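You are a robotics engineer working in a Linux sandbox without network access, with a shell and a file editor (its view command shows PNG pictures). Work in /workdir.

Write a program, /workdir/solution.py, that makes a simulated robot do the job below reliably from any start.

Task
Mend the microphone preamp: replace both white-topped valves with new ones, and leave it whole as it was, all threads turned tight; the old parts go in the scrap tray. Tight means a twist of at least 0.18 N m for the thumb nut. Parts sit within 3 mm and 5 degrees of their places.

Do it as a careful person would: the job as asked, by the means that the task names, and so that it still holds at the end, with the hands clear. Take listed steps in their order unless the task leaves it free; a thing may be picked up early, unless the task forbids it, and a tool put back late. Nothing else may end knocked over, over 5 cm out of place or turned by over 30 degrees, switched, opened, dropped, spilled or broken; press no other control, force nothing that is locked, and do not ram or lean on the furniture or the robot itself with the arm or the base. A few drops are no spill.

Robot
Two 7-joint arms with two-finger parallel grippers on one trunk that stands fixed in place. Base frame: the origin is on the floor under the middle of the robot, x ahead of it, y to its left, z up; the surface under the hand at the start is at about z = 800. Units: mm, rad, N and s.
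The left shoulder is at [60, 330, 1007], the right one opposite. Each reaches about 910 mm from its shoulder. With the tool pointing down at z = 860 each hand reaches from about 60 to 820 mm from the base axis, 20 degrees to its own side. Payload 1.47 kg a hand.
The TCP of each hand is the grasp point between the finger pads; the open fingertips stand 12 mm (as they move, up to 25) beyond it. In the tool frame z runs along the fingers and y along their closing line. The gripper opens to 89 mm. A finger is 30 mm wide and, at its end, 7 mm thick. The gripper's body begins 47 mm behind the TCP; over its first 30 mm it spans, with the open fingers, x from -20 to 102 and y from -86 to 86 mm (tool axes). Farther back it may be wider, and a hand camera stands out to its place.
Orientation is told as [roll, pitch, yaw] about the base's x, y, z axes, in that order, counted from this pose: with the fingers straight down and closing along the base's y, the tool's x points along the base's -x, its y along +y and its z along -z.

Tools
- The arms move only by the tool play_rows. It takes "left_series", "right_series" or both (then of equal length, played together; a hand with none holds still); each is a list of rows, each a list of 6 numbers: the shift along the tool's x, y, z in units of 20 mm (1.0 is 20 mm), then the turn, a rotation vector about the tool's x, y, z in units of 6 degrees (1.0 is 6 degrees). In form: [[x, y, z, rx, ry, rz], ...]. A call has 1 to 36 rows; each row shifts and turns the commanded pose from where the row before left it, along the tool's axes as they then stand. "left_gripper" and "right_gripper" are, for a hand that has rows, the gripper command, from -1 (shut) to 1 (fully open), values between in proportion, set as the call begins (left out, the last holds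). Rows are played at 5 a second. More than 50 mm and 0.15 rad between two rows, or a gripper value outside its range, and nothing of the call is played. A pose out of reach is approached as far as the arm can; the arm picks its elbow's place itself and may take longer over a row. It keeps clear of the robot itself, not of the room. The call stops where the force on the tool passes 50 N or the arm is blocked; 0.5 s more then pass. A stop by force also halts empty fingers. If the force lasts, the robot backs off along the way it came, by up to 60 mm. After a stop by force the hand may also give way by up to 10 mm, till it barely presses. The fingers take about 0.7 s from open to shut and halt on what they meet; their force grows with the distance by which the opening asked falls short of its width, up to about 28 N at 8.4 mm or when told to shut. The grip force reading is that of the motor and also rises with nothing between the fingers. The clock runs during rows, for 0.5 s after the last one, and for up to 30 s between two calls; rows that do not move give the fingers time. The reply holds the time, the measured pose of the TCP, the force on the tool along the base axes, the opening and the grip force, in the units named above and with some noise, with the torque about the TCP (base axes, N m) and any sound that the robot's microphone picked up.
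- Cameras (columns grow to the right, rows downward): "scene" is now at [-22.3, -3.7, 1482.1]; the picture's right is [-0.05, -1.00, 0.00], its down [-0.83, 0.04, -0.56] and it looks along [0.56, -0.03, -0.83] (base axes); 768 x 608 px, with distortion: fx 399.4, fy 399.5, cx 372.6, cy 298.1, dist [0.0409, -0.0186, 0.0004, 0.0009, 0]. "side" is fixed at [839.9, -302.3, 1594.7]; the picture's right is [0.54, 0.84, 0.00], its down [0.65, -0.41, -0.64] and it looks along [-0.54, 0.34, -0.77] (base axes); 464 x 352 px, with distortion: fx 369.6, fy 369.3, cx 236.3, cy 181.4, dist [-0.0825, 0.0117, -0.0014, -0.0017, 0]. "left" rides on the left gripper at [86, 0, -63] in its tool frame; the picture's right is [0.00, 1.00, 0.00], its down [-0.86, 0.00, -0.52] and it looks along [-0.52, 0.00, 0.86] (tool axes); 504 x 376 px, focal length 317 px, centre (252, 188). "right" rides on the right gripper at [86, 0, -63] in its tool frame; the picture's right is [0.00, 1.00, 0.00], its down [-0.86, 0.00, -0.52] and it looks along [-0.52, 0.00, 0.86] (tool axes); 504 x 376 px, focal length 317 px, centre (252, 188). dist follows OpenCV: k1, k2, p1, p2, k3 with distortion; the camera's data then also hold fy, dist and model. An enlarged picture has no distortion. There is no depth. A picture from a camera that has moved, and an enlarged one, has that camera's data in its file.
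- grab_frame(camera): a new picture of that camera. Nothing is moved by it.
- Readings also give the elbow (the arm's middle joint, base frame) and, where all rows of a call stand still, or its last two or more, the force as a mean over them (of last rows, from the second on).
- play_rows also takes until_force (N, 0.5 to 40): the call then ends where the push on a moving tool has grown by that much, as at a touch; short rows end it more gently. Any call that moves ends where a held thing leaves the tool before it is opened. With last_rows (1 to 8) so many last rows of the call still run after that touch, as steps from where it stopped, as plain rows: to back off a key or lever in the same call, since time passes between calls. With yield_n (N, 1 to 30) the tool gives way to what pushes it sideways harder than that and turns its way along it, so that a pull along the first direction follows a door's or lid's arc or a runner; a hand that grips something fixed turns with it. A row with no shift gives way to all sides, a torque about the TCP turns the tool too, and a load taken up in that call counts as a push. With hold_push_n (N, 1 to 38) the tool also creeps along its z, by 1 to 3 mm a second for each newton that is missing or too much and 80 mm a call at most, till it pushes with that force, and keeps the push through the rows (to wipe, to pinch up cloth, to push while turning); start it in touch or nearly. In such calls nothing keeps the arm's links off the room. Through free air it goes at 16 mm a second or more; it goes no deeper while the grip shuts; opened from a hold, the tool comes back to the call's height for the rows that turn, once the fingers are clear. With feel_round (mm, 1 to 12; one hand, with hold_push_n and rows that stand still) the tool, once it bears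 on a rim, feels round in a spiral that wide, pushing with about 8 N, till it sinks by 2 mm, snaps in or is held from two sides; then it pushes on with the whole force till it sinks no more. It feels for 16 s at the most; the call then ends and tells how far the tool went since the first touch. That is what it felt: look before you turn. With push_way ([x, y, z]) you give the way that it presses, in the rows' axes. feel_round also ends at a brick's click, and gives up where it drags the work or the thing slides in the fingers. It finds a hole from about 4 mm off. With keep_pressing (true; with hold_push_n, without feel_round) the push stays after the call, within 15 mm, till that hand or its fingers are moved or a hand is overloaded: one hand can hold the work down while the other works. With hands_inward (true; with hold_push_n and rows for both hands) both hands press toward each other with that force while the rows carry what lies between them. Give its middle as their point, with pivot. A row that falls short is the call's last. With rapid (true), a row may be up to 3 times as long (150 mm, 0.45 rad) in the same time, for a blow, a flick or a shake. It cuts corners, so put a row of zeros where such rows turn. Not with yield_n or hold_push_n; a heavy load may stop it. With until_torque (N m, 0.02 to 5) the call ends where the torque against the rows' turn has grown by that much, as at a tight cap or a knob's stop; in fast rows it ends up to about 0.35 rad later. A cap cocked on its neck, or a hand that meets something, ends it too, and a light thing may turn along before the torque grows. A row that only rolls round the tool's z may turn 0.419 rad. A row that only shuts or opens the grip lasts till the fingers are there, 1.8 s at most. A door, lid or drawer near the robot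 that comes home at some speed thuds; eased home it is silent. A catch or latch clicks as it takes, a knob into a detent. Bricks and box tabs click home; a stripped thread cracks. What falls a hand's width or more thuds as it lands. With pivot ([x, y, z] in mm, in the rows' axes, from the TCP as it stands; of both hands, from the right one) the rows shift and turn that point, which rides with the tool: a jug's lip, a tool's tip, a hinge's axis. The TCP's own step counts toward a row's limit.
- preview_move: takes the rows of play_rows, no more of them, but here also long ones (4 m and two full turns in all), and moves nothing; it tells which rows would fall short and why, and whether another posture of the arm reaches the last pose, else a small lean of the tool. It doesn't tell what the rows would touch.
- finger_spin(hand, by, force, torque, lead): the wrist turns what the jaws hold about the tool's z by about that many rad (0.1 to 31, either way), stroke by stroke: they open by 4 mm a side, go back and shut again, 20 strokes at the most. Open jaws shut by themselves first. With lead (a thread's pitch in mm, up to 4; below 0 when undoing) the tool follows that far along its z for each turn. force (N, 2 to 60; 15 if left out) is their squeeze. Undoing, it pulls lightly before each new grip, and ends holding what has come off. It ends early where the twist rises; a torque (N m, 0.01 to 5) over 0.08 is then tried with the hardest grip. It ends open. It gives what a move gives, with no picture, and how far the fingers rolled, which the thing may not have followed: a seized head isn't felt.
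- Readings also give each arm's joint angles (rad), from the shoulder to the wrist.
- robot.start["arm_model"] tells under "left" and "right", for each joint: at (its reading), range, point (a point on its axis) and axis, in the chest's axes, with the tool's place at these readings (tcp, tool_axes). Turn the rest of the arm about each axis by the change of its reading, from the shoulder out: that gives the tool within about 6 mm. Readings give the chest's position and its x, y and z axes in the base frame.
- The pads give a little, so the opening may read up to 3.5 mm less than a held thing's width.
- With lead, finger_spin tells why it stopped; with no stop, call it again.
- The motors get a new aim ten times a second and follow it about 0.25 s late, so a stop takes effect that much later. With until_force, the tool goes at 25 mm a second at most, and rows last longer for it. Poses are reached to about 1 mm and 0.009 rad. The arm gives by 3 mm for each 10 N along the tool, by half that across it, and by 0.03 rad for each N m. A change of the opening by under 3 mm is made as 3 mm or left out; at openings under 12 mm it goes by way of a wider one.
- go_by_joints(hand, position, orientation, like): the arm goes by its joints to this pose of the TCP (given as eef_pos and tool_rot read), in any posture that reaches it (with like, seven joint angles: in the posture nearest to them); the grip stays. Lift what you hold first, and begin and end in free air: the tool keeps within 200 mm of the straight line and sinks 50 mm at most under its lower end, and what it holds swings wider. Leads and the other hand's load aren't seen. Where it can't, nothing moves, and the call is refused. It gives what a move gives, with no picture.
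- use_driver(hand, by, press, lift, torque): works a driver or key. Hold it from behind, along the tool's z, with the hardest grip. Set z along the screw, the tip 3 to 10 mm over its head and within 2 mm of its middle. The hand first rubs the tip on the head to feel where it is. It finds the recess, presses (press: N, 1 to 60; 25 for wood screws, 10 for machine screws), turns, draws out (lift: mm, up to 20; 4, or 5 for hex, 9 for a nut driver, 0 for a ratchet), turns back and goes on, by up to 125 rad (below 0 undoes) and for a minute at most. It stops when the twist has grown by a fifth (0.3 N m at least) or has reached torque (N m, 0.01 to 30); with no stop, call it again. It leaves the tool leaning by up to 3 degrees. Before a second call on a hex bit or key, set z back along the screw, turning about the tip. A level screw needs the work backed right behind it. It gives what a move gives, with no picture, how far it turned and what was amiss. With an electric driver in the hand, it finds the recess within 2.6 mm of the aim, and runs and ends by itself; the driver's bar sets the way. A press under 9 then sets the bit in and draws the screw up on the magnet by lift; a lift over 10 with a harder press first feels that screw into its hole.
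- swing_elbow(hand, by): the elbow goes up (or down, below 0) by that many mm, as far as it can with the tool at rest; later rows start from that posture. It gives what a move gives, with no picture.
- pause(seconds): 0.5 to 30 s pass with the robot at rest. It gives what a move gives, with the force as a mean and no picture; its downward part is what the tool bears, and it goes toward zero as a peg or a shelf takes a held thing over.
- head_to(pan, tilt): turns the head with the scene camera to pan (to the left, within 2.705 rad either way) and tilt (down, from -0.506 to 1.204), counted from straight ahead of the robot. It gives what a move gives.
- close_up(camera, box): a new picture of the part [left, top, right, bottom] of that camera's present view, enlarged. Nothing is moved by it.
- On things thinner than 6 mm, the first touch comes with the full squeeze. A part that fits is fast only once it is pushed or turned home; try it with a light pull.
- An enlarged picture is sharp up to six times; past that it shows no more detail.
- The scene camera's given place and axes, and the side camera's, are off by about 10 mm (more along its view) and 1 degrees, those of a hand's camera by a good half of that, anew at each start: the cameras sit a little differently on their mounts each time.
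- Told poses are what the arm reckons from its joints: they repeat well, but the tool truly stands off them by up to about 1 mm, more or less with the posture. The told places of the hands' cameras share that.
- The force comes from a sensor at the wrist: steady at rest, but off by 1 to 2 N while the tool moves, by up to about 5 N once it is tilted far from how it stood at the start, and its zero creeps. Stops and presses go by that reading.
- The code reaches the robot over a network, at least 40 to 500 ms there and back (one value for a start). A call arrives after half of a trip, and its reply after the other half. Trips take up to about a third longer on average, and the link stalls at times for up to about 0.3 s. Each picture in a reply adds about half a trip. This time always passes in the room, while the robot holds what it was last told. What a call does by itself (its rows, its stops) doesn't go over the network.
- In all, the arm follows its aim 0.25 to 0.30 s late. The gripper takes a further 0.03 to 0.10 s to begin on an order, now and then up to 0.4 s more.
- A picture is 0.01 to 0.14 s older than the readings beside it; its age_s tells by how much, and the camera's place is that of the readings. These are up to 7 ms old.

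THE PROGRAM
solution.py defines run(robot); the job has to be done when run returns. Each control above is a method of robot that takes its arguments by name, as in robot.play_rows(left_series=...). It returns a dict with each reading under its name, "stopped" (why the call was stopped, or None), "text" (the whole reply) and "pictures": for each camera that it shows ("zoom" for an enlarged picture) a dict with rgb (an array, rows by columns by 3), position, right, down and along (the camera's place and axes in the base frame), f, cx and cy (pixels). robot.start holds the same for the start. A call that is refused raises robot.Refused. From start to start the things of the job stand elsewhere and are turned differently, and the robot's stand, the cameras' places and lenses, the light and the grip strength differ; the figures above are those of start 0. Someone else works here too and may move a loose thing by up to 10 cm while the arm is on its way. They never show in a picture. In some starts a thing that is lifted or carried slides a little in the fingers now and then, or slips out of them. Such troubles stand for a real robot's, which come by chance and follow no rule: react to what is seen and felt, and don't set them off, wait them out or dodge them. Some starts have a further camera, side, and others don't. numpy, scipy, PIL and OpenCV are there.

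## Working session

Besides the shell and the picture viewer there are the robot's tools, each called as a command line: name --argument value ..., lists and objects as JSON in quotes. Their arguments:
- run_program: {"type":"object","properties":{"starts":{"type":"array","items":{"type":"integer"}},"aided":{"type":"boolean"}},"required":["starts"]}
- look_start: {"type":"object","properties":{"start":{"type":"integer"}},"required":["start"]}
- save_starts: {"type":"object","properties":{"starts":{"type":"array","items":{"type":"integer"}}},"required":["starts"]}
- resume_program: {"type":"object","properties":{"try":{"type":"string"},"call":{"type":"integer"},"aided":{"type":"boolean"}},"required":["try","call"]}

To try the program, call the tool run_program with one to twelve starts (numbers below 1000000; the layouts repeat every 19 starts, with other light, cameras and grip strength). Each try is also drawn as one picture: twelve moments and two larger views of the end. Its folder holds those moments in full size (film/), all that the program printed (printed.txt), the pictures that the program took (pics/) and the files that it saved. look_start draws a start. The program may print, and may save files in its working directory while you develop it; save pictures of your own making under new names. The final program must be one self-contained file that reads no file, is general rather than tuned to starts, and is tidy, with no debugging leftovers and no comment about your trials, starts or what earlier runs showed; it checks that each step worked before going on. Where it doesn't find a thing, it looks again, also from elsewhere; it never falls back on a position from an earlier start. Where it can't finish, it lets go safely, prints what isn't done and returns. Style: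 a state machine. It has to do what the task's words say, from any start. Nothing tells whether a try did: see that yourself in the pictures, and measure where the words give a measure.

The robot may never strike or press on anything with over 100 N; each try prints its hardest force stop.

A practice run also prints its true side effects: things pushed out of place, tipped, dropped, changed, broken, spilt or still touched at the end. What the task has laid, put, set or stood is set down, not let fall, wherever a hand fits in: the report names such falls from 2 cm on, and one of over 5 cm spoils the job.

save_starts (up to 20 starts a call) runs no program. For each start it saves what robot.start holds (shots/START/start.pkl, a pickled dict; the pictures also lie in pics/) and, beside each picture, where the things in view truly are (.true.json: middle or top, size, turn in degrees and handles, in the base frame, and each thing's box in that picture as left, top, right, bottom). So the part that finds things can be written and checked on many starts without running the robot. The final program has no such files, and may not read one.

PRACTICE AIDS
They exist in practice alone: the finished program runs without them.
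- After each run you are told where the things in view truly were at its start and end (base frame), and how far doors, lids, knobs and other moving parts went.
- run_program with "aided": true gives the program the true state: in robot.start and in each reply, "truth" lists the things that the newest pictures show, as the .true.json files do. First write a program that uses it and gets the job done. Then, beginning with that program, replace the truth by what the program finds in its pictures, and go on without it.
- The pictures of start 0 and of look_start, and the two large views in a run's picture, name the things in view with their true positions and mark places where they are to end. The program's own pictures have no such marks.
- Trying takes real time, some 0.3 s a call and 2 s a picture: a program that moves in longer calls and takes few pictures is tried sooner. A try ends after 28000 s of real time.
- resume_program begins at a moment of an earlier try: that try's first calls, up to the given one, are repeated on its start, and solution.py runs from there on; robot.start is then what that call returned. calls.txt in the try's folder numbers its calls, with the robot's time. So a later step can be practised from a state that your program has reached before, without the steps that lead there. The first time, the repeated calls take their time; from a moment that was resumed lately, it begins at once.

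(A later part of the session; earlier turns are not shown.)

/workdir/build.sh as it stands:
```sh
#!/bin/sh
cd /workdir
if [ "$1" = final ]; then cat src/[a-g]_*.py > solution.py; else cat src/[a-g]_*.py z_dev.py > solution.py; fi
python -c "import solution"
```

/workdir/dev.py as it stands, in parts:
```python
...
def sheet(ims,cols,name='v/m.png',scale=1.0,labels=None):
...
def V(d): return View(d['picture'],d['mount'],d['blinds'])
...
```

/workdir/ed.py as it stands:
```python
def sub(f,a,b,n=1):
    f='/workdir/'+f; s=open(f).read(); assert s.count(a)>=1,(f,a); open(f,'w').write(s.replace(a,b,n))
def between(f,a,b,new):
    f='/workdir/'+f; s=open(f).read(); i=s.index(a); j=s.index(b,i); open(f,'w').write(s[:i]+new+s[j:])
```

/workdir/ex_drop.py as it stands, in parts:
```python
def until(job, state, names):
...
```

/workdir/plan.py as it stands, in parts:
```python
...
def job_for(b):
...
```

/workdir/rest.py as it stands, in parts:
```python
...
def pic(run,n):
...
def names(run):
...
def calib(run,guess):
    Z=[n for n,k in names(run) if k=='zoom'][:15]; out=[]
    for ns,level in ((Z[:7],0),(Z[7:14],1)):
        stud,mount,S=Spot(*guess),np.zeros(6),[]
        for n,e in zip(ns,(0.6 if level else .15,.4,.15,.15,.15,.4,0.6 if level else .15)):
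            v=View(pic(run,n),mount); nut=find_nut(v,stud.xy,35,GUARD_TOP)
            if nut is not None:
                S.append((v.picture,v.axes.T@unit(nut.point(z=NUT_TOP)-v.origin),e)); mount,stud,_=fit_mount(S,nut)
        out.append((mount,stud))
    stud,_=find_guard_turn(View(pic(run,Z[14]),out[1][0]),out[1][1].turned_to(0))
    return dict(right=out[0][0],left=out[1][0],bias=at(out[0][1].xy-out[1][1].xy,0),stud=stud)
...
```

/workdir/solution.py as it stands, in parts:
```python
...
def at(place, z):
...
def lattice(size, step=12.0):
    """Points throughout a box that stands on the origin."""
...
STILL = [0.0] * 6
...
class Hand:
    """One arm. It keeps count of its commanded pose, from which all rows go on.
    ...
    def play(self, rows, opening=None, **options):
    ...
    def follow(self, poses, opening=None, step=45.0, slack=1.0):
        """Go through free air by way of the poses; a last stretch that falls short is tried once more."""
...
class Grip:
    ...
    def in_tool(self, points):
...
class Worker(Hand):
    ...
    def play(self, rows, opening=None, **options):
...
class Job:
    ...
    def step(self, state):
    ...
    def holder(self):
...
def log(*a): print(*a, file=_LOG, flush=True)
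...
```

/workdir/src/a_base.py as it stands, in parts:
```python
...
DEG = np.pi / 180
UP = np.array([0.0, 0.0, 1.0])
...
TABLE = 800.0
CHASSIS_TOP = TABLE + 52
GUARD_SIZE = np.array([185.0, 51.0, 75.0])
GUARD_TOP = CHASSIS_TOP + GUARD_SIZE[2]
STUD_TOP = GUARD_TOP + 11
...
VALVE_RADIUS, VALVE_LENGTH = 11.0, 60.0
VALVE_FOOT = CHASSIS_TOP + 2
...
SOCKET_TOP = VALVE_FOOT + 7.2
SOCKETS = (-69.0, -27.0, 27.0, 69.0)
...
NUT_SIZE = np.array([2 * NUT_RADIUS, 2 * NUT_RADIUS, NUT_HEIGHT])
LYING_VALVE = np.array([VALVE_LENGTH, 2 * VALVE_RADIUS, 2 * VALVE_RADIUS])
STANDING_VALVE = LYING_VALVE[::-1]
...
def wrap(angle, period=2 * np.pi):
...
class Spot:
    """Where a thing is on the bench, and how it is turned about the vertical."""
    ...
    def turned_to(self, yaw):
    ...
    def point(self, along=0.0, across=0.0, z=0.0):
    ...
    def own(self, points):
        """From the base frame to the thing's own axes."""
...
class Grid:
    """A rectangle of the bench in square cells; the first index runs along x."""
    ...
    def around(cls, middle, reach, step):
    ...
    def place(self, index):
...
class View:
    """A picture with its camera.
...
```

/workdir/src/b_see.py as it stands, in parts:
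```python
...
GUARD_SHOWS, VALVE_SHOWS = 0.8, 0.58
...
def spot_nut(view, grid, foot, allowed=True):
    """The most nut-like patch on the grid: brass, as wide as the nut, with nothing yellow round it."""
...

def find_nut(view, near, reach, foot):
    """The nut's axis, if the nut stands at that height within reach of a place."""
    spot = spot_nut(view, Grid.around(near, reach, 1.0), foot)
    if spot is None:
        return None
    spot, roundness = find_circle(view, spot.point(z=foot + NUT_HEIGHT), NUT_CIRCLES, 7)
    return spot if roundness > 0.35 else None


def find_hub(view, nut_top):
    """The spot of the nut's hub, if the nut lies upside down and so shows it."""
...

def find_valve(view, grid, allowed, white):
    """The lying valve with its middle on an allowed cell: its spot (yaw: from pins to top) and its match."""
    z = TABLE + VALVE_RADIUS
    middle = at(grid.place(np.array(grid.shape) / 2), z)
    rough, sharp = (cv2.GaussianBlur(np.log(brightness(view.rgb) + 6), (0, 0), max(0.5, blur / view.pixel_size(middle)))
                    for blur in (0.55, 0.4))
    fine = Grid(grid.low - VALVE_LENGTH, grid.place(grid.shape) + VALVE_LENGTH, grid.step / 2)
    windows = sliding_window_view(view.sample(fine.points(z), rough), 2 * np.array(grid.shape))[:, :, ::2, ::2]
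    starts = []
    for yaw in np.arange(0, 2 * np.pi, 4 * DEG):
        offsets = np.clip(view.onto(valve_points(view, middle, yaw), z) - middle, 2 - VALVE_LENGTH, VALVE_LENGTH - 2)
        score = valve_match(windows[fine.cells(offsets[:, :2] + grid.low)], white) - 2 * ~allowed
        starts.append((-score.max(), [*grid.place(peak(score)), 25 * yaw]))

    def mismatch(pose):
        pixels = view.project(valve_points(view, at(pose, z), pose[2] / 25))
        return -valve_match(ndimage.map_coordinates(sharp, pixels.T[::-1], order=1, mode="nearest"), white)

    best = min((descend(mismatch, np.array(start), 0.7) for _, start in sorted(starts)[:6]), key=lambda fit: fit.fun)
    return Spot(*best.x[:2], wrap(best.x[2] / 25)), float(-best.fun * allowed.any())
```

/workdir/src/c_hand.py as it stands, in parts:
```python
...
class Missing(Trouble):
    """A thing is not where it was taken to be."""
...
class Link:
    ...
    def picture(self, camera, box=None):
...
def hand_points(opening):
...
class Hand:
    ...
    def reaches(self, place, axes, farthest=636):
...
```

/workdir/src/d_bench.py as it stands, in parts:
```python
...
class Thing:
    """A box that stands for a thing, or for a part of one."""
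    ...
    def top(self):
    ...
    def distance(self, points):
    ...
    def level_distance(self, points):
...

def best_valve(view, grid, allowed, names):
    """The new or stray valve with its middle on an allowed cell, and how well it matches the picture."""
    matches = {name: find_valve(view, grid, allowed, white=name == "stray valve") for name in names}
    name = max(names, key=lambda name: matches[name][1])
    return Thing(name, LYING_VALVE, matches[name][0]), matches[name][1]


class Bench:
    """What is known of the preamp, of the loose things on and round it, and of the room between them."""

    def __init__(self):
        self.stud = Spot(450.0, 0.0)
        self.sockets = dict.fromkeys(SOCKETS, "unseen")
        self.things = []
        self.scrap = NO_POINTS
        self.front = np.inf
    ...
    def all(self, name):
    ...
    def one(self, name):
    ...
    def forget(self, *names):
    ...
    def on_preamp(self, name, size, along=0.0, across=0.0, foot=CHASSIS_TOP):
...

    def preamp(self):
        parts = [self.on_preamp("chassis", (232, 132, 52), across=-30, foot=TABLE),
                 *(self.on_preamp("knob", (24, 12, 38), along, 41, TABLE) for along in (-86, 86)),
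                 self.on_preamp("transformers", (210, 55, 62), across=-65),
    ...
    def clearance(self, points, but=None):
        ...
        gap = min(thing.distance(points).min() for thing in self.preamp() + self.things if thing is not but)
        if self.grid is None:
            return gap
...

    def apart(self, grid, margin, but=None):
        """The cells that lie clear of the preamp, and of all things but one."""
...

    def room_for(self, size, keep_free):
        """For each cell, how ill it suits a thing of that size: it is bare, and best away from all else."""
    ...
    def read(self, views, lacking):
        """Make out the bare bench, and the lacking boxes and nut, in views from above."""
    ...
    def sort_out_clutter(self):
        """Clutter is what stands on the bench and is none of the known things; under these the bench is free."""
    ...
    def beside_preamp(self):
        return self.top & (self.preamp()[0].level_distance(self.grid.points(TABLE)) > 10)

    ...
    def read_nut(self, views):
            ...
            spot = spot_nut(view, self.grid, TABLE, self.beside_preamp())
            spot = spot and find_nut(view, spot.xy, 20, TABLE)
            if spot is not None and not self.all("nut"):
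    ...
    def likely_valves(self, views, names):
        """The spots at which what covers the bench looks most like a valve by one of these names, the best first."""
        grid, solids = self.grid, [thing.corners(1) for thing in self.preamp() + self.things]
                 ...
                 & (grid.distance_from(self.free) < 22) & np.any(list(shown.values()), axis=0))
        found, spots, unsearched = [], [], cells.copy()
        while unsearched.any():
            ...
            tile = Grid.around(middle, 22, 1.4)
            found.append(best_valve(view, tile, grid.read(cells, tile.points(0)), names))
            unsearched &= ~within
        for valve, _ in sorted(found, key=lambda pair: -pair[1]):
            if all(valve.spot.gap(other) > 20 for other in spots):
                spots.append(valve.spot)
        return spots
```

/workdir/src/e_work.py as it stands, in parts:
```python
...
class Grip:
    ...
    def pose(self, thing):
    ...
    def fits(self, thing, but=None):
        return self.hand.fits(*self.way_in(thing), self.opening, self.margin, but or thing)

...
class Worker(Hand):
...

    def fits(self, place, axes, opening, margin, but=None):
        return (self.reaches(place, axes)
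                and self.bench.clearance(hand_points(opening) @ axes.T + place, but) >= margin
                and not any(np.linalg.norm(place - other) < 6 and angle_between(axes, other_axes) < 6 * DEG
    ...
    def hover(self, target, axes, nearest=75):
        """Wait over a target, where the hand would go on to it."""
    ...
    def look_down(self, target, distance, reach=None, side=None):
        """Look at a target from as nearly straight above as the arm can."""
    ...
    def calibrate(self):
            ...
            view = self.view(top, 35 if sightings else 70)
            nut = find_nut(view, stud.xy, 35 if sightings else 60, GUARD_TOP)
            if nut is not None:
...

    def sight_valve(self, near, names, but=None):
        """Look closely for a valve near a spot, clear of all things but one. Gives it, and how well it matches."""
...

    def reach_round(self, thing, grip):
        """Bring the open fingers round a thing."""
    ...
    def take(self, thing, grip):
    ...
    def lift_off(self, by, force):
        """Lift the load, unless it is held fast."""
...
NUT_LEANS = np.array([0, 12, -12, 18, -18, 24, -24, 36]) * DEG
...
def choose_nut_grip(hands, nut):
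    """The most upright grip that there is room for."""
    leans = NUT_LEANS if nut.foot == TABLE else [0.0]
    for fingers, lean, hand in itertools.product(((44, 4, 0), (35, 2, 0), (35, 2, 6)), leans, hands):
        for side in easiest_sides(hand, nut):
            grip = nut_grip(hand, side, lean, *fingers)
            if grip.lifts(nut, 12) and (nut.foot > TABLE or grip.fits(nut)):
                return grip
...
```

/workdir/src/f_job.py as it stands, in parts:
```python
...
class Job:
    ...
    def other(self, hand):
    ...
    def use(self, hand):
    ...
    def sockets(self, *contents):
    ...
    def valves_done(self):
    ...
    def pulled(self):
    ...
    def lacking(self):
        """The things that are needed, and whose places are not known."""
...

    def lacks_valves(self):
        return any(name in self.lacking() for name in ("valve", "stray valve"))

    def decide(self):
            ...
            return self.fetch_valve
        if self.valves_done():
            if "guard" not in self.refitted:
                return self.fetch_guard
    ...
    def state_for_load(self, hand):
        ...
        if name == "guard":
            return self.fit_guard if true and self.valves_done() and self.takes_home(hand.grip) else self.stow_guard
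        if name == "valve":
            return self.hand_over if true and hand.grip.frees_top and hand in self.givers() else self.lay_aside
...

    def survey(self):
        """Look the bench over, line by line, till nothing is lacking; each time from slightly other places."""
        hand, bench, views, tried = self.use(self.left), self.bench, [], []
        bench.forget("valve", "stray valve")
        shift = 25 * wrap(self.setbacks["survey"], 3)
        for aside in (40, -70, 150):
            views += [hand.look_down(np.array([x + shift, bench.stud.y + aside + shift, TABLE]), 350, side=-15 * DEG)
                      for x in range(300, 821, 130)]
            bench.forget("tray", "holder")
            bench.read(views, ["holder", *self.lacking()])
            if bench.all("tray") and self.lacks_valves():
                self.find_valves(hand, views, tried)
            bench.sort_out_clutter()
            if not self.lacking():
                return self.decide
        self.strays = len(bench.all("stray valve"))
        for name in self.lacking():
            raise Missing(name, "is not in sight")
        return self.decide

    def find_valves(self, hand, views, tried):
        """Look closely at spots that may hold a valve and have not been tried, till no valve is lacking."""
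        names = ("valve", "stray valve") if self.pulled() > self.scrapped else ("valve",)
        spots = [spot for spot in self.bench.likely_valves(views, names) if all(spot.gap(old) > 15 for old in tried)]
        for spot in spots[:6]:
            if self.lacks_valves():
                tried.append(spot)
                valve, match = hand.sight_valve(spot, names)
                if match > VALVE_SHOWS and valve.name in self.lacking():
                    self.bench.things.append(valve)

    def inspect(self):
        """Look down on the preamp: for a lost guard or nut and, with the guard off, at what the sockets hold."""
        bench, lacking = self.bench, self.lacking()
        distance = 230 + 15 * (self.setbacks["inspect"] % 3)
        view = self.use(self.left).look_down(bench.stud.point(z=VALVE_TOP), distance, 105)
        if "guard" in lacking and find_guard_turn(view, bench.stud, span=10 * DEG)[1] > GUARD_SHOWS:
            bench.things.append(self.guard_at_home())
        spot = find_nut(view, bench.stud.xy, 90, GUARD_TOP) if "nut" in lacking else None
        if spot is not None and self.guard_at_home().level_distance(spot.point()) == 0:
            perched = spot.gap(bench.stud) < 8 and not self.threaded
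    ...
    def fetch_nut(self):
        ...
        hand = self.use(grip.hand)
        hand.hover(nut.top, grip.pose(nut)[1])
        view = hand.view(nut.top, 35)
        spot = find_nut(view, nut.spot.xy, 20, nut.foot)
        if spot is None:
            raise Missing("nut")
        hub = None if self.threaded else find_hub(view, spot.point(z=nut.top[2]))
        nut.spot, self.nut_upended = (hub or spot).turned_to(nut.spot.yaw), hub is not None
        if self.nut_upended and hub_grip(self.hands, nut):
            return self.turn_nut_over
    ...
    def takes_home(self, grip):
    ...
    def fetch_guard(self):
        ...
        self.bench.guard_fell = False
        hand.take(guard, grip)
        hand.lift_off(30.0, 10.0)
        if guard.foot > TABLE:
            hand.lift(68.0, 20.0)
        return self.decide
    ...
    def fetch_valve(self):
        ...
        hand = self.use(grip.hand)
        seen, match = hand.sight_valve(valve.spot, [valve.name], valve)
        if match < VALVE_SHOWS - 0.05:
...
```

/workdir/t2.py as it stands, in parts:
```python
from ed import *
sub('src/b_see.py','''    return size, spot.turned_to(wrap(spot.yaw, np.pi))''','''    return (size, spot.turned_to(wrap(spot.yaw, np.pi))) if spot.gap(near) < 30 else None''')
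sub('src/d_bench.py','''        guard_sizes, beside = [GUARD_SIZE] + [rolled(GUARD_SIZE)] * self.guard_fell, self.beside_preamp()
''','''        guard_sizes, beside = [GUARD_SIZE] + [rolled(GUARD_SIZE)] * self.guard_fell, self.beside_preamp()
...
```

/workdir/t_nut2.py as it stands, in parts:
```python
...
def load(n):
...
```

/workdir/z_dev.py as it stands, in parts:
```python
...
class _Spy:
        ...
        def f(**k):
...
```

View /workdir/v/m.png

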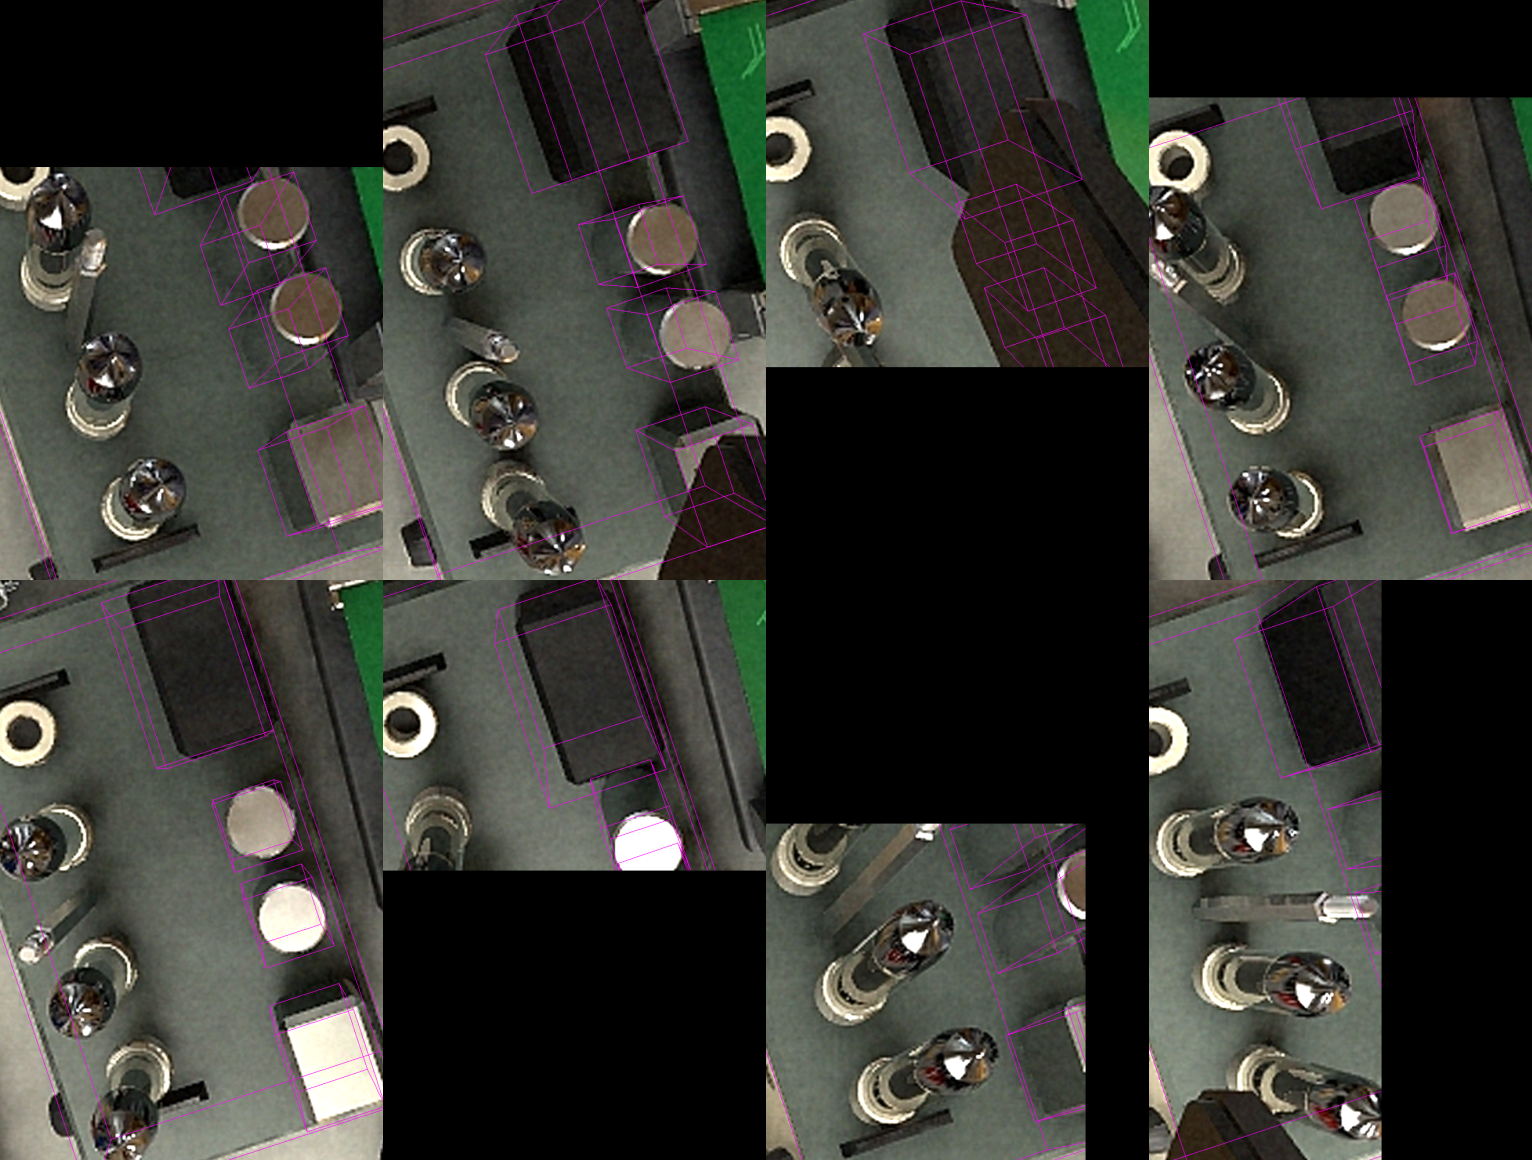

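```bash
cd /workdir; cat > e1.py <<'EOF'
from ed import *
# seeing
sub('src/b_see.py','''def find_valve(view, grid, allowed, white):
    """The lying valve with its middle on an allowed cell: its spot (yaw: from pins to top) and its match."""
    z = TABLE + VALVE_RADIUS
''','''def find_valve(view, grid, allowed, foot, white):
    """The lying valve with its middle on an allowed cell: its spot (yaw: from pins to top) and its match."""
    z = foot + VALVE_RADIUS
''')
sub('src/b_see.py','''def find_nut(view, near, reach, foot):
    """The nut's axis, if the nut stands at that height within reach of a place."""
    spot = spot_nut(view, Grid.around(near, reach, 1.0), foot)
''','''def find_nut(view, grid, foot, allowed=True):
    """The nut's axis, if the nut stands at that height on an allowed cell."""
    spot = spot_nut(view, grid, foot, allowed)
''')
sub('src/e_work.py','find_nut(view, stud.xy, 35 if sightings else 60, GUARD_TOP)','find_nut(view, Grid.around(stud.xy, 35 if sightings else 60, 1.0), GUARD_TOP)')
sub('src/d_bench.py','find_nut(view, spot.xy, 20, TABLE)','find_nut(view, Grid.around(spot.xy, 20, 1.0), TABLE)')
sub('src/f_job.py','find_nut(view, bench.stud.xy, 90, GUARD_TOP)','find_nut(view, Grid.around(bench.stud.xy, 90, 1.0), GUARD_TOP)')
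sub('rest.py','find_nut(v,stud.xy,35,GUARD_TOP)','find_nut(v,Grid.around(stud.xy,35,1.0),GUARD_TOP)')
# bench
between('src/d_bench.py','def best_valve(','class Bench:','''def best_valve(view, grid, allowed, foot, names):
    """The new or stray valve with its middle on an allowed cell, and how well it matches the picture."""
    matches = {name: find_valve(view, grid, allowed, foot, white=name == "stray valve") for name in names}
    name = max(names, key=lambda name: matches[name][1])
    return Thing(name, LYING_VALVE, matches[name][0], foot), matches[name][1]


''')
sub('src/d_bench.py','grid.read(cells, tile.points(0)), names)','grid.read(cells, tile.points(0)), TABLE, names)')
between('src/d_bench.py','    def preamp(self):','        if self.grid is None:','''    def chassis(self):
        return self.on_preamp("chassis", (232, 132, 52), across=-30, foot=TABLE)

    def preamp(self):
        parts = [self.chassis(),
                 *(self.on_preamp("knob", (24, 12, 38), along, 41, TABLE) for along in (-86, 86)),
                 self.on_preamp("mains transformer", (58, 36, 49), 68, -71),
                 self.on_preamp("capacitors", (62, 26, 39), -8.5, -73),
                 self.on_preamp("small transformer", (37, 30, 35), -81, -70.5),
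                 self.on_preamp("sockets", (180, 26, SOCKET_TOP - CHASSIS_TOP)),
                 self.on_preamp("stud", (5, 5, STUD_TOP - CHASSIS_TOP))]
        return parts + [self.on_preamp("seated valve", STANDING_VALVE, along, foot=VALVE_FOOT)
                        for along, content in self.sockets.items() if content != "empty"]

    def standing_over(self, level, but=None):
        """All things but one, as far as they rise above a level."""
        return [thing for thing in self.preamp() + self.things if thing is not but and thing.top[2] > level]

    def clearance(self, points, but=None, level=TABLE):
        """How far the points are from all things over a level but one; what is low down is left to the touch."""
        gap = min(thing.distance(points).min() for thing in self.standing_over(level, but))
''')
between('src/d_bench.py','    def apart(self','    def room_for(','''    def apart(self, grid, margin, level=TABLE, but=None):
        """The cells of the bench, or of the chassis' top, that lie clear of all things but one."""
        points = grid.points(level)
        clear = np.all([thing.level_distance(points) > margin for thing in self.standing_over(level, but)], axis=0)
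        return clear & (self.chassis().level_distance(points) == 0) if level == CHASSIS_TOP else clear

''')
sub('src/d_bench.py','self.preamp()[0].level_distance','self.chassis().level_distance')
# work
sub('src/e_work.py','self.opening, self.margin, but or thing)','self.opening, self.margin, but or thing, thing.foot)')
sub('src/e_work.py','''    def fits(self, place, axes, opening, margin, but=None):
        return (self.reaches(place, axes)
                and self.bench.clearance(hand_points(opening) @ axes.T + place, but) >= margin''','''    def fits(self, place, axes, opening, margin, but=None, level=TABLE):
        return (self.reaches(place, axes)
                and self.bench.clearance(hand_points(opening) @ axes.T + place, but, level) >= margin''')
between('src/e_work.py','    def sight_valve(','    def reach_round(','''    def sight_valve(self, valve, names):
        """The valve by one of these names that lies about there, and how well it matches the picture."""
        grid = Grid.around(valve.spot.xy, 28, 1.4)
        view = self.look_down(valve.top - UP * VALVE_RADIUS, 290, 60)
        return best_valve(view, grid, self.bench.apart(grid, 4, valve.foot, valve), valve.foot, names)

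    def sight_nut(self, nut, grip):
        """The spot of a nut that stands about there, seen on the way to a grip or, in a narrow place, from above."""
        if nut.foot == CHASSIS_TOP:
            self.look_down(nut.top, 240)
        else:
            self.hover(nut.top, grip.pose(nut)[1])
        view, grid = self.view(nut.top, 35), Grid.around(nut.spot.xy, 20, 1.0)
        return view, find_nut(view, grid, nut.foot, nut.foot != CHASSIS_TOP or self.bench.apart(grid, 8, nut.foot, nut))

''')
sub('src/e_work.py','''    leans = NUT_LEANS if nut.foot == TABLE else [0.0]
''','''    leans = NUT_LEANS if nut.foot < GUARD_TOP else [0.0]
''')
sub('src/e_work.py','(nut.foot > TABLE or grip.fits(nut))','(nut.foot >= GUARD_TOP or grip.fits(nut))')
# likely valves give things
sub('src/d_bench.py','''"""The spots at which what covers the bench looks most like a valve by one of these names, the best first."""''','''"""What covers the bench, taken for valves by one of these names; the most alike come first."""''')
sub('src/d_bench.py','found, spots, unsearched','found, valves, unsearched')
sub('src/d_bench.py','''            if all(valve.spot.gap(other) > 20 for other in spots):
                spots.append(valve.spot)
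        return spots''','''            if all(valve.spot.gap(other.spot) > 20 for other in valves):
                valves.append(valve)
        return valves''')
between('src/f_job.py','    def survey(self):','    def inspect(self):','''    def survey(self):
        """Look the bench over, line by line, till nothing is lacking; each time from slightly other places."""
        hand, bench, views, tried = self.use(self.left), self.bench, [], []
        bench.forget("valve", "stray valve")
        if self.opened:
            self.search_chassis(hand)
        shift = 25 * wrap(self.setbacks["survey"], 3)
        for aside in (40, -70, 150):
            views += [hand.look_down(np.array([x + shift, bench.stud.y + aside + shift, TABLE]), 350, side=-15 * DEG)
                      for x in range(300, 821, 130)]
            bench.forget("tray", "holder")
            bench.read(views, ["holder", *self.lacking()])
            if bench.all("tray") and self.lacks_valves():
                self.confirm_valves(hand, bench.likely_valves(views, self.valve_names()), tried)
            bench.sort_out_clutter()
            if not self.lacking():
                return self.decide
        self.strays = len(bench.all("stray valve"))
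        for name in self.lacking():
            raise Missing(name, "is not in sight")
        return self.decide

    def search_chassis(self, hand):
        """Look down behind the sockets, for a nut or a valve that has fallen on the chassis."""
        bench, grid = self.bench, Grid.around(self.bench.stud.xy, 116, 1.4)
        view = hand.look_down(bench.stud.point(0, -42, CHASSIS_TOP), 300, 125)
        allowed = bench.apart(grid, 8, CHASSIS_TOP)
        spot = find_nut(view, grid, CHASSIS_TOP, allowed) if "nut" in self.lacking() else None
        if spot is not None:
            bench.things.append(Thing("nut", NUT_SIZE, spot, CHASSIS_TOP))
        if self.lacks_valves():
            valve, match = best_valve(view, grid, allowed, CHASSIS_TOP, self.valve_names())
            self.confirm_valves(hand, [valve] * (match > 0.7 * VALVE_SHOWS), [])

    def confirm_valves(self, hand, valves, tried):
        """Look closely at the likeliest valves that have not been tried, till none is lacking."""
        for likely in [valve for valve in valves if all(valve.spot.gap(spot) > 15 for spot in tried)][:6]:
            if self.lacks_valves():
                tried.append(likely.spot)
                valve, match = hand.sight_valve(likely, self.valve_names())
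                if match > VALVE_SHOWS and valve.name in self.lacking():
                    self.bench.things.append(valve)

''')
sub('src/f_job.py','''    def lacks_valves(self):
        return any(name in self.lacking() for name in ("valve", "stray valve"))
''','''    def valve_names(self):
        """What a valve that lies about may be."""
        return ["valve", "stray valve"] if self.pulled() > self.scrapped else ["valve"]

    def lacks_valves(self):
        return any(name in self.lacking() for name in self.valve_names())
''')
sub('src/f_job.py','hand.sight_valve(valve.spot, [valve.name], valve)','hand.sight_valve(valve, [valve.name])')
sub('src/f_job.py','''        if self.valves_done():
            if "guard" not in''','''        if bench.one("nut").foot == CHASSIS_TOP:
            return self.fetch_guard if bench.one("guard").foot > TABLE else self.fetch_nut
        if self.valves_done():
            if "guard" not in''')
sub('src/f_job.py','''            return self.fit_guard if true and self.valves_done() and self.takes_home(hand.grip) else self.stow_guard
''','''            ready = true and self.valves_done() and self.bench.one("nut").foot == TABLE and self.takes_home(hand.grip)
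            return self.fit_guard if ready else self.stow_guard
''')
sub('src/f_job.py','''        hand.take(guard, grip)
        hand.lift_off(30.0, 10.0)
''','''        hand.take(guard, grip)
        self.refitted.discard("guard")
        hand.lift_off(30.0, 10.0)
''')
sub('src/f_job.py','''        hand.hover(nut.top, grip.pose(nut)[1])
        view = hand.view(nut.top, 35)
        spot = find_nut(view, nut.spot.xy, 20, nut.foot)
        if spot is None:
            raise Missing("nut")
        hub = None if self.threaded else find_hub(view, spot.point(z=nut.top[2]))
        nut.spot, self.nut_upended = (hub or spot).turned_to(nut.spot.yaw), hub is not None
''','''        view, spot = hand.sight_nut(nut, grip)
        if spot is None:
            raise Missing("nut")
        hub = None if self.threaded else find_hub(view, spot.point(z=nut.top[2]))
        nut.spot, self.nut_upended = (hub or spot).turned_to(nut.spot.yaw), hub is not None
        if nut.foot < GUARD_TOP and not grip.fits(nut):
            return self.decide
''')
EOF
python e1.py; ./build.sh; cat > t.py <<'EOF'
from rest import *
from plan import job_for
run='045_start133'; c=calib(run,(387,-44)); b=Bench(); b.stud=c['stud']; b.things=[b.on_preamp('guard',GUARD_SIZE)]
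print(b.stud.own(np.array([483,-82,0.])))
ims=[]
for n,k in names(run):
    if k in('left','zoom') and 100<n<200:
        v=View(pic(run,n),c['left']); g=Grid.around(b.stud.xy,116,1.4); al=b.apart(g,8,CHASSIS_TOP)
        s=find_nut(v,g,CHASSIS_TOP,al)
        if s: print(n,k,v.origin,s.xy)
# where on the chassis can a nut be gripped
b=pickle.load(open('benches.pkl','rb'))
for k in list(b)[:19:6]:
    B=b[k]; B.things=[]; B.sockets=dict.fromkeys(SOCKETS,'sound'); j=job_for(B); rows=[]; print(k,B.stud)
    for ac in (10,-10,-27,-33,-39,-46,-60,-80):
        r=''
        for al in range(-110,111,10):
            nut=B.on_preamp('nut',NUT_SIZE,al,ac)
            if min(t.level_distance(nut.top) for t in B.standing_over(CHASSIS_TOP))<12.5: r+=' '; continue
            try: g=choose_nut_grip(j.hands,nut); r+=g.hand.name[0] if g.lean<.01 else g.hand.name[0].upper()
            except Trouble: r+='-'
        print(f'{ac:4}',r)
EOF
python t.py
```

```text
[ 95.33 -37.96   0.  ]
117 zoom [ 392.28  -45.78 1142.61] [483.36 -81.9 ]
126 left [ 564.95   -2.96 1148.32] [483.55 -82.32]
145 left [ 434.45 -113.07 1148.31] [483.15 -82.09]
148 left [ 564.15 -113.26 1148.11] [483.32 -82.17]
187 zoom [ 392.57  -44.02 1142.3 ] [483.11 -81.84]
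196 left [ 565.16   -1.81 1148.6 ] [483.53 -82.45]
0 Spot(x=np.float64(387.34554729858496), y=np.float64(-43.27600849609689), yaw=np.float64(-0.0034906585039864435))
  10 l                     l
 -10 l                     l
 -27 llllLlllLLlllllllllllll
 -33 lllllllllllllllllllllll
 -39 LRlllllllllllllllllllll
 -46 L     --llll--        L
 -60                       L
 -80                       l
9 Spot(x=np.float64(514.7606009147119), y=np.float64(-43.23494413809664), yaw=np.float64(0.0034906585039908844))
  10 l                     l
 -10 l                     l
 -27 llllLlllLLllllllllllllr
 -33 llllllllllllllllllllllr
 -39 LRllllllllllllllllllllr
 -46 L     --llll--        R
 -60                       R
 -80                       r
1 Spot(x=np.float64(516.7361812859828), y=np.float64(-94.07174001625667), yaw=-0.0034906585039864435)
  10 l                     r
 -10 l                     r
 -27 llllLlllLRllllllllrrrrr
 -33 llllllllllllllllllrrrrr
 -39 LRllllllllllllllllrrrrr
 -46 L     --llll--        R
 -60                       R
 -80                       r
15 Spot(x=np.float64(411.6425492227842), y=np.float64(-36.785825083982246), yaw=np.float64(-0.031415926535895755))
  10 l                     l
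 -10 l                     l
 -27 llllLlllLllllllllllllll
 -33 lllllllllllllllllllllll
 -39 LRlllllllllllllllllllll
 -46 L     --llll--        L
 -60                       L
 -80                       l
```

```bash
cd /workdir; cat > e1.py <<'EOF'
from ed import *
sub('src/e_work.py','((44, 4, 0), (35, 2, 0), (35, 2, 6))','((44, 4, 0), (35, 2, 0), (35, 2, 6), (33, 1, 8))')
EOF
python e1.py; cat > t.py <<'EOF'
from rest import *
def one(f):
    out=[]
    for k,d in enumerate(pickle.load(open(f,'rb'))):
        if d['state']!='inspect': continue
        b=Bench(); b.stud=Spot(*d['stud']); v=V(d); g=Grid.around(b.stud.xy,116,1.4); al=b.apart(g,8,CHASSIS_TOP)
        s=find_nut(v,g,CHASSIS_TOP,al); q=best_valve(v,g,al,CHASSIS_TOP,['valve'])[1] if k%3==0 else 0
        out.append(f"{q:.2f}"+(f" NUT{k}{b.stud.own(s.point())}" if s else ''))
    return f[5:17]+' '+' '.join(out)
from multiprocessing import Pool
F=[f for f in sorted(glob.glob('runs/0[234]*/views.pkl')) if f[5:8] in('039','044','046')]
print(' | '.join(r for r in Pool(2).imap(one,F) if r))
EOF
OMP_NUM_THREADS=1 timeout 500 python t.py; awk 'length>120' src/*.py; python plan.py 2>&1 | cut -c1-260 | grep -c -v '!!!'
```

```text
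039_start112 0.00 0.00 0.00 0.00 | 039_start113 0.00 0.44 0.00 0.38 | 039_start114 0.00 0.41 0.41 0.00 | 039_start115 0.34 0.00 0.00 | 039_start116 0.00 0.00 0.33 | 039_start117 0.00 0.00 0.00 0.42 | 039_start118 0.00 0.00 0.00 | 039_start119 0.00 0.00 0.00 | 039_start120 0.00 0.00 0.44 | 039_start121 0.00 0.00 0.00 | 044_start122 0.00 0.00 | 044_start123 0.00 0.00 | 044_start124 0.00 0.00 | 044_start125 0.00 0.00 0.00 0.32 | 044_start126 0.00 0.00 | 044_start127 0.00 0.00 | 046_start132 0.00 0.00 | 046_start133 0.00 0.00 0.00 0.00 0.00 | 046_start134 0.00 0.42
19
```

```bash
cd /workdir; ./build.sh; awk 'length>120' src/*.py; grep -n "33, 1, 8" src/e_work.py; mkdir -p old/src_046; cp src/*.py old/src_046/; grep -n "=====" runs/044_start123/log.txt | tr '\n' ' ' | sed 's/[0-9]*:===== //g'
```

```text
342:    for fingers, lean, hand in itertools.product(((44, 4, 0), (35, 2, 0), (35, 2, 6), (33, 1, 8)), leans, hands):
locate call 0 uuuu calibrate call 1 uuuu survey call 54 uuuu fetch_nut call 73 uuuu stow_nut call 85 uuuu fetch_guard call 97 uuuu stow_guard call 111 uuuu inspect call 119 uuuu pull call 127 soso scrap call 134 seso check_tray call 145 seso pull call 149 seso scrap call 156 sese check_tray call 168 sese fetch_valve call 172 sese hand_over call 183 sese insert call 198 sese fetch_valve call 242 snse hand_over call 256 snse insert call 272 snse inspect call 316 snsn fetch_guard call 324 ssss fit_guard call 339 ssss fetch_nut call 362 ssss screw_on call 371 ssss finish call 393 ssss 
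```

```bash
cd /workdir; cat > ex_chassis.py <<'EOF'

def drop_at(job, along, across, foot):
    hand = job.holder(); place, axes = hand.place, hand.axes
    body = hand.grip.in_tool(lattice(hand.load.size)) @ axes.T
    goal = job.bench.stud.point(along, across, 0) - at(body.mean(axis=0), body[:, 2].min() - foot)
    hand.follow([(at(place, max(place[2], goal[2] + 40)), axes), (at(goal, max(place[2], goal[2] + 40)), axes), (goal, axes)], None, 30.0)
    log('INJECT', goal); Hand.play(hand, [STILL] * 4, 36.0)
    hand.play([STILL] * 4, 0.0)
def carry_on(job, first, until):
    first.__name__ = 'inject'; state = job.step(first)
    while state is not None and not until(state) and sum(job.setbacks.values()) < 6: state = job.step(state)
EOF
./build.sh; cat ex_chassis.py >> solution.py; cat >> solution.py <<'EOF'
def EXPERIMENT(job):
    carry_on(job, lambda: drop_at(job, 20, -42, 932), lambda s: s.__name__ == 'pull')
EOF
echo "044_start123 85" > resume.txt; ls -d runs/044_start123*
```

```text
runs/044_start123
```

resume_program --try "044_start123" --call 85 --aided true

```text
start 123: the program ran to its end; ended at 517 s after 83 calls; force stops 0; side effects: none; picture: runs/047_start123/film.png
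truly, at the start (base frame, mm): microphone preamp middle [515.0, -69.0, 869.0], turned 180.0 degrees; valve guard middle [515.0, -44.0, 889.0], turned 180.0 degrees; silver-topped valve middle [682.0, 31.0, 810.0], turned -105.0 degrees; silver-topped valve middle [744.0, 12.0, 811.0], turned -130.0 degrees; thumb nut middle [515.0, -44.0, 934.0], turned 180.0 degrees; scrap tray top [455.0, 70.0, 803.0], turned 180.0 degrees; soldering iron middle [452.0, -302.0, 841.0], turned -90.0 degrees; soldering iron cord middle [397.0, -270.0, 809.0]; soldering iron rest middle [450.0, -300.0, 825.0], turned -90.0 degrees; scrap tray middle [455.0, 70.0, 815.0], turned 180.0 degrees; circuit board middle [610.0, -220.0, 850.0], turned 180.0 degrees; circuit board holder middle [610.0, -220.0, 823.0], turned 180.0 degrees; tip temperature knob middle [452.0, -451.0, 846.0], turned to 0.0 degrees (shut 0.0, open 270.0); valve holder middle [633.0, 73.0, 808.0], turned -170.0 degrees; soldering station power switch middle [520.0, -449.0, 841.0], turned to -0.0 degrees (shut 0.0, open 48.0)
truly, at the end (base frame, mm): microphone preamp middle [515.0, -69.0, 869.0], turned 180.0 degrees; valve guard middle [753.0, -72.0, 837.0], turned -165.0 degrees; silver-topped valve middle [682.0, 31.0, 810.0], turned -105.0 degrees; silver-topped valve middle [542.0, -44.0, 884.0], turned 180.0 degrees; silver-topped valve middle [744.0, 12.0, 811.0], turned -130.0 degrees; silver-topped valve middle [446.0, -44.0, 884.0], turned 180.0 degrees; thumb nut middle [563.0, 49.0, 807.0], turned 72.0 degrees; white-topped valve middle [584.0, -44.0, 884.0], turned 180.0 degrees; white-topped valve middle [488.0, -44.0, 884.0], turned 180.0 degrees; scrap tray top [455.0, 70.0, 803.0], turned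 180.0 degrees; scrap tray middle [455.0, 70.0, 815.0], turned 180.0 degrees; valve holder middle [633.0, 73.0, 808.0], turned -170.0 degrees; circuit board middle [610.0, -220.0, 850.0], turned 180.0 degrees; soldering iron middle [452.0, -302.0, 841.0], turned -90.0 degrees; circuit board holder middle [610.0, -220.0, 823.0], turned 180.0 degrees; soldering iron cord middle [397.0, -270.0, 809.0]
truly, parts that move: tip temperature knob turns from 0 (shut) to 270 (open) degrees: 0 at the start, 0 to 0 on the way, 0 at the end; soldering station power switch turns from 0 (shut) to 48 (open) degrees: -0 at the start, -0 to -0 on the way, -0 at the end; lead tester test button slides from 0 (shut) to 3 (open) mm: -0 at the start, -0 to -0 on the way, -0 at the end
inject: the nut slipped from the fingers
```

```bash
cd /workdir; grep -n "=====\|TROUBLE\|INJECT\|BUG" runs/047_start123/log.txt | tr '\n' ' '; python lg.py 047 fetch_nut 14 | cut -c1-200; grep -o "thumbnut[^ ]*" runs/047_start123/log.txt | uniq
```

```text
1:===== inject call 85 uuuu 4:INJECT [535.1 -86.2 960.1] 7:TROUBLE the nut slipped from the fingers 8:===== recover call 89 uuuu 11:===== inspect call 91 uuuu 18:===== survey call 97 uuuu 41:===== fetch_guard call 119 uuuu 54:===== stow_guard call 131 uuuu 63:===== fetch_nut call 139 uuuu 81:===== stow_nut call 156 uuuu 91:===== inspect call 165 uuuu ===== fetch_nut call 139 uuuu
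140 r gripp=1.0 [587.8,-144.8,970.8] w 88.4 F [-0.6,0.3,0.4] 
141 r gripp=1.0 [356.5,-251.6,1057.9] w 88.4 F [0.8,0.1,0.3] 
142 r gripp=1.0 [240.7,-304.1,1101.4] w 88.4 F [0.2,0.1,0.1] 
143 468s go_by_ r [240.5,-303.8,1101.7] w 88.4 F [0.2,0.2,0.4] 
144 l gripp=1.0 [361.0,246.4,1069.7] w 88.4 F [0.3,-0.1,-0.1] 
145 l gripp=1.0 [470.7,16.9,1024.1] w 88.4 F [-0.2,-0.6,-0.5] 
146 l gripp=1.0 [507.5,-59.0,1008.5] w 88.4 F [0.0,0.0,0.0] 
147 l #9
148 l #10
149 l gripp=-0.26 [520.7,-66.0,986.5] w 33.1 F [0.3,-1.2,-0.3] 
150 l gripp=-0.26 [535.9,-75.7,958.0] w 33.1 F [-0.4,-0.6,-0.3] 
151 l gripp=-0.26 [538.4,-77.9,902.2] w 33.1 F [-0.6,-0.2,-0.7] 
152 l [538.1,-78.0,902.6] w 33.1 F [-0.1,-0.3,-0.3] 
thumbnut[540,-87,859]y-19.0t0
thumbnut[563,49,807]y72.0t0
```

View /workdir/runs/047_start123/film.png

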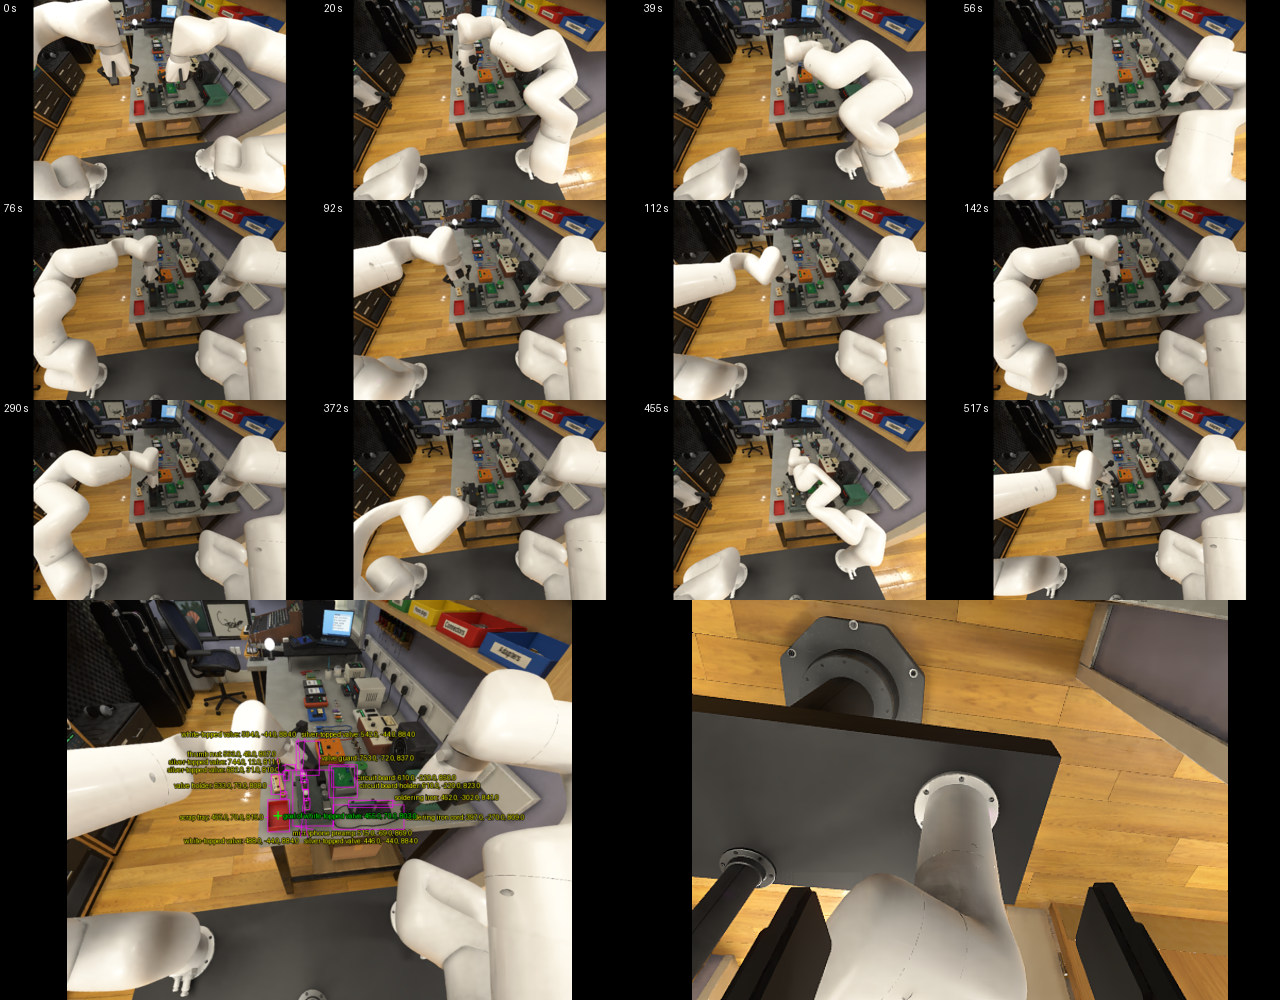

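```bash
cd /workdir; cat > e1.py <<'EOF'
from ed import *
between('src/e_work.py','    def sight_nut(','    def reach_round(','''    def sight_nut(self, nut, grip):
        """A view of a nut, on the way to a grip or, in a narrow place, from above; and the nut's spot or None."""
        grid = Grid.around(nut.spot.xy, 20, 1.0)
        if nut.foot == CHASSIS_TOP:
            view, allowed = self.look_down(nut.top, 240, 35), self.bench.apart(grid, 8, nut.foot, nut)
        else:
            self.hover(nut.top, grip.pose(nut)[1])
            view, allowed = self.view(nut.top, 35), True
        return view, find_nut(view, grid, nut.foot, allowed)

''')
EOF
python e1.py; ./build.sh; cat ex_chassis.py >> solution.py; cat >> solution.py <<'EOF'
def EXPERIMENT(job):
    carry_on(job, lambda: drop_at(job, -20, -30, 900), lambda s: s.__name__ == 'insert')
    if job.holder():
        carry_on(job, lambda: drop_at(job, 60, -25, 890), lambda s: s.__name__ == 'insert')
    if job.holder():
        carry_on(job, lambda: drop_at(job, -30, 8, 885), lambda s: s.__name__ == 'insert')
EOF
echo "044_start123 198" > resume.txt
```

```text
(no output)
```

resume_program --try "044_start123" --call 198 --aided true

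```text
start 123: the program ran to its end; ended at 1762 s after 519 calls; force stops 0; side effects: none; picture: runs/048_start123/film.png
truly, at the start (base frame, mm): microphone preamp middle [515.0, -69.0, 869.0], turned 180.0 degrees; valve guard middle [515.0, -44.0, 889.0], turned 180.0 degrees; silver-topped valve middle [682.0, 31.0, 810.0], turned -105.0 degrees; silver-topped valve middle [744.0, 12.0, 811.0], turned -130.0 degrees; thumb nut middle [515.0, -44.0, 934.0], turned 180.0 degrees; scrap tray top [455.0, 70.0, 803.0], turned 180.0 degrees; soldering iron middle [452.0, -302.0, 841.0], turned -90.0 degrees; soldering iron cord middle [397.0, -270.0, 809.0]; soldering iron rest middle [450.0, -300.0, 825.0], turned -90.0 degrees; scrap tray middle [455.0, 70.0, 815.0], turned 180.0 degrees; circuit board middle [610.0, -220.0, 850.0], turned 180.0 degrees; circuit board holder middle [610.0, -220.0, 823.0], turned 180.0 degrees; tip temperature knob middle [452.0, -451.0, 846.0], turned to 0.0 degrees (shut 0.0, open 270.0); valve holder middle [633.0, 73.0, 808.0], turned -170.0 degrees; soldering station power switch middle [520.0, -449.0, 841.0], turned to -0.0 degrees (shut 0.0, open 48.0)
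truly, at the end (base frame, mm): microphone preamp middle [515.0, -69.0, 869.0], turned -180.0 degrees; valve guard middle [753.0, -72.0, 837.0], turned -165.0 degrees; silver-topped valve middle [564.0, -59.0, 866.0], turned -74.0 degrees; silver-topped valve middle [524.0, -71.0, 863.0], turned -104.0 degrees; thumb nut middle [553.0, 57.0, 807.0], turned 45.0 degrees; white-topped valve middle [480.0, 73.0, 814.0], turned 179.0 degrees; white-topped valve middle [432.0, 67.0, 814.0], turned 165.0 degrees; scrap tray top [455.0, 70.0, 803.0], turned -180.0 degrees; soldering iron cord middle [397.0, -270.0, 809.0]; soldering iron middle [452.0, -302.0, 841.0], turned -90.0 degrees; soldering iron rest middle [450.0, -300.0, 825.0], turned -90.0 degrees; tip temperature knob middle [452.0, -451.0, 846.0], turned to 0.0 degrees (shut 0.0, open 270.0); circuit board middle [610.0, -220.0, 850.0], turned 180.0 degrees; circuit board holder middle [610.0, -220.0, 823.0], turned 180.0 degrees; scrap tray middle [455.0, 70.0, 815.0], turned -180.0 degrees; soldering station power switch middle [520.0, -449.0, 841.0], turned to -0.0 degrees (shut 0.0, open 48.0)
truly, parts that move: tip temperature knob turns from 0 (shut) to 270 (open) degrees: 0 at the start, 0 to 0 on the way, 0 at the end; soldering station power switch turns from 0 (shut) to 48 (open) degrees: -0 at the start, -0 to -0 on the way, -0 at the end; lead tester test button slides from 0 (shut) to 3 (open) mm: -0 at the start, -0 to -0 on the way, -0 at the end
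inject: the upright valve slipped from the fingers
inject: the upright valve slipped from the fingers
survey: the valve is not in sight
survey: the valve is not in sight
survey: the valve is not in sight
survey: the valve is not in sight
```

```bash
cd /workdir; grep -n "=====\|TROUBLE\|INJECT\|BUG" runs/048_start123/log.txt | tr '\n' ' '; grep -o "silverlve[^ ]*" runs/048_start123/log.txt | grep -v ",884\]" | awk '!s[$0]++' | head -20; cat > t.py <<'EOF'
from dev import *
vs=views('048'); ims=[];lab=[]
for k,d in enumerate(vs):
    if d['target'] is not None and abs(d['target'][2]-857)<10 and len(ims)<8: ims.append(d['picture']['rgb']*1.3); lab.append(f"{k} {d['state']}")
sheet(ims,4,labels=lab,scale=0.75)
EOF
python t.py
```

```text
1:===== inject call 198 sese 4:INJECT [495.  -90.9 946. ] 7:TROUBLE the upright valve slipped from the fingers 8:===== recover call 202 sese 13:===== inspect call 206 sese 23:===== survey call 215 sese 46:===== fetch_valve call 237 sese 56:===== hand_over call 246 sese 74:===== inject call 263 sese 77:INJECT [575.  -86.4 936.1] 80:TROUBLE the upright valve slipped from the fingers 81:===== recover call 267 sese 86:===== inspect call 271 sese 97:===== survey call 281 sese 206:TROUBLE the valve is not in sight 207:===== recover call 389 sese 210:===== inspect call 391 sese 214:===== survey call 394 sese 314:TROUBLE the valve is not in sight 315:===== recover call 493 sese 318:===== inspect call 495 sese 322:===== survey call 498 sese 430:TROUBLE the valve is not in sight 431:===== recover call 605 sese 434:===== inspect call 607 sese 438:===== survey call 610 sese 546:TROUBLE the valve is not in sight 
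```

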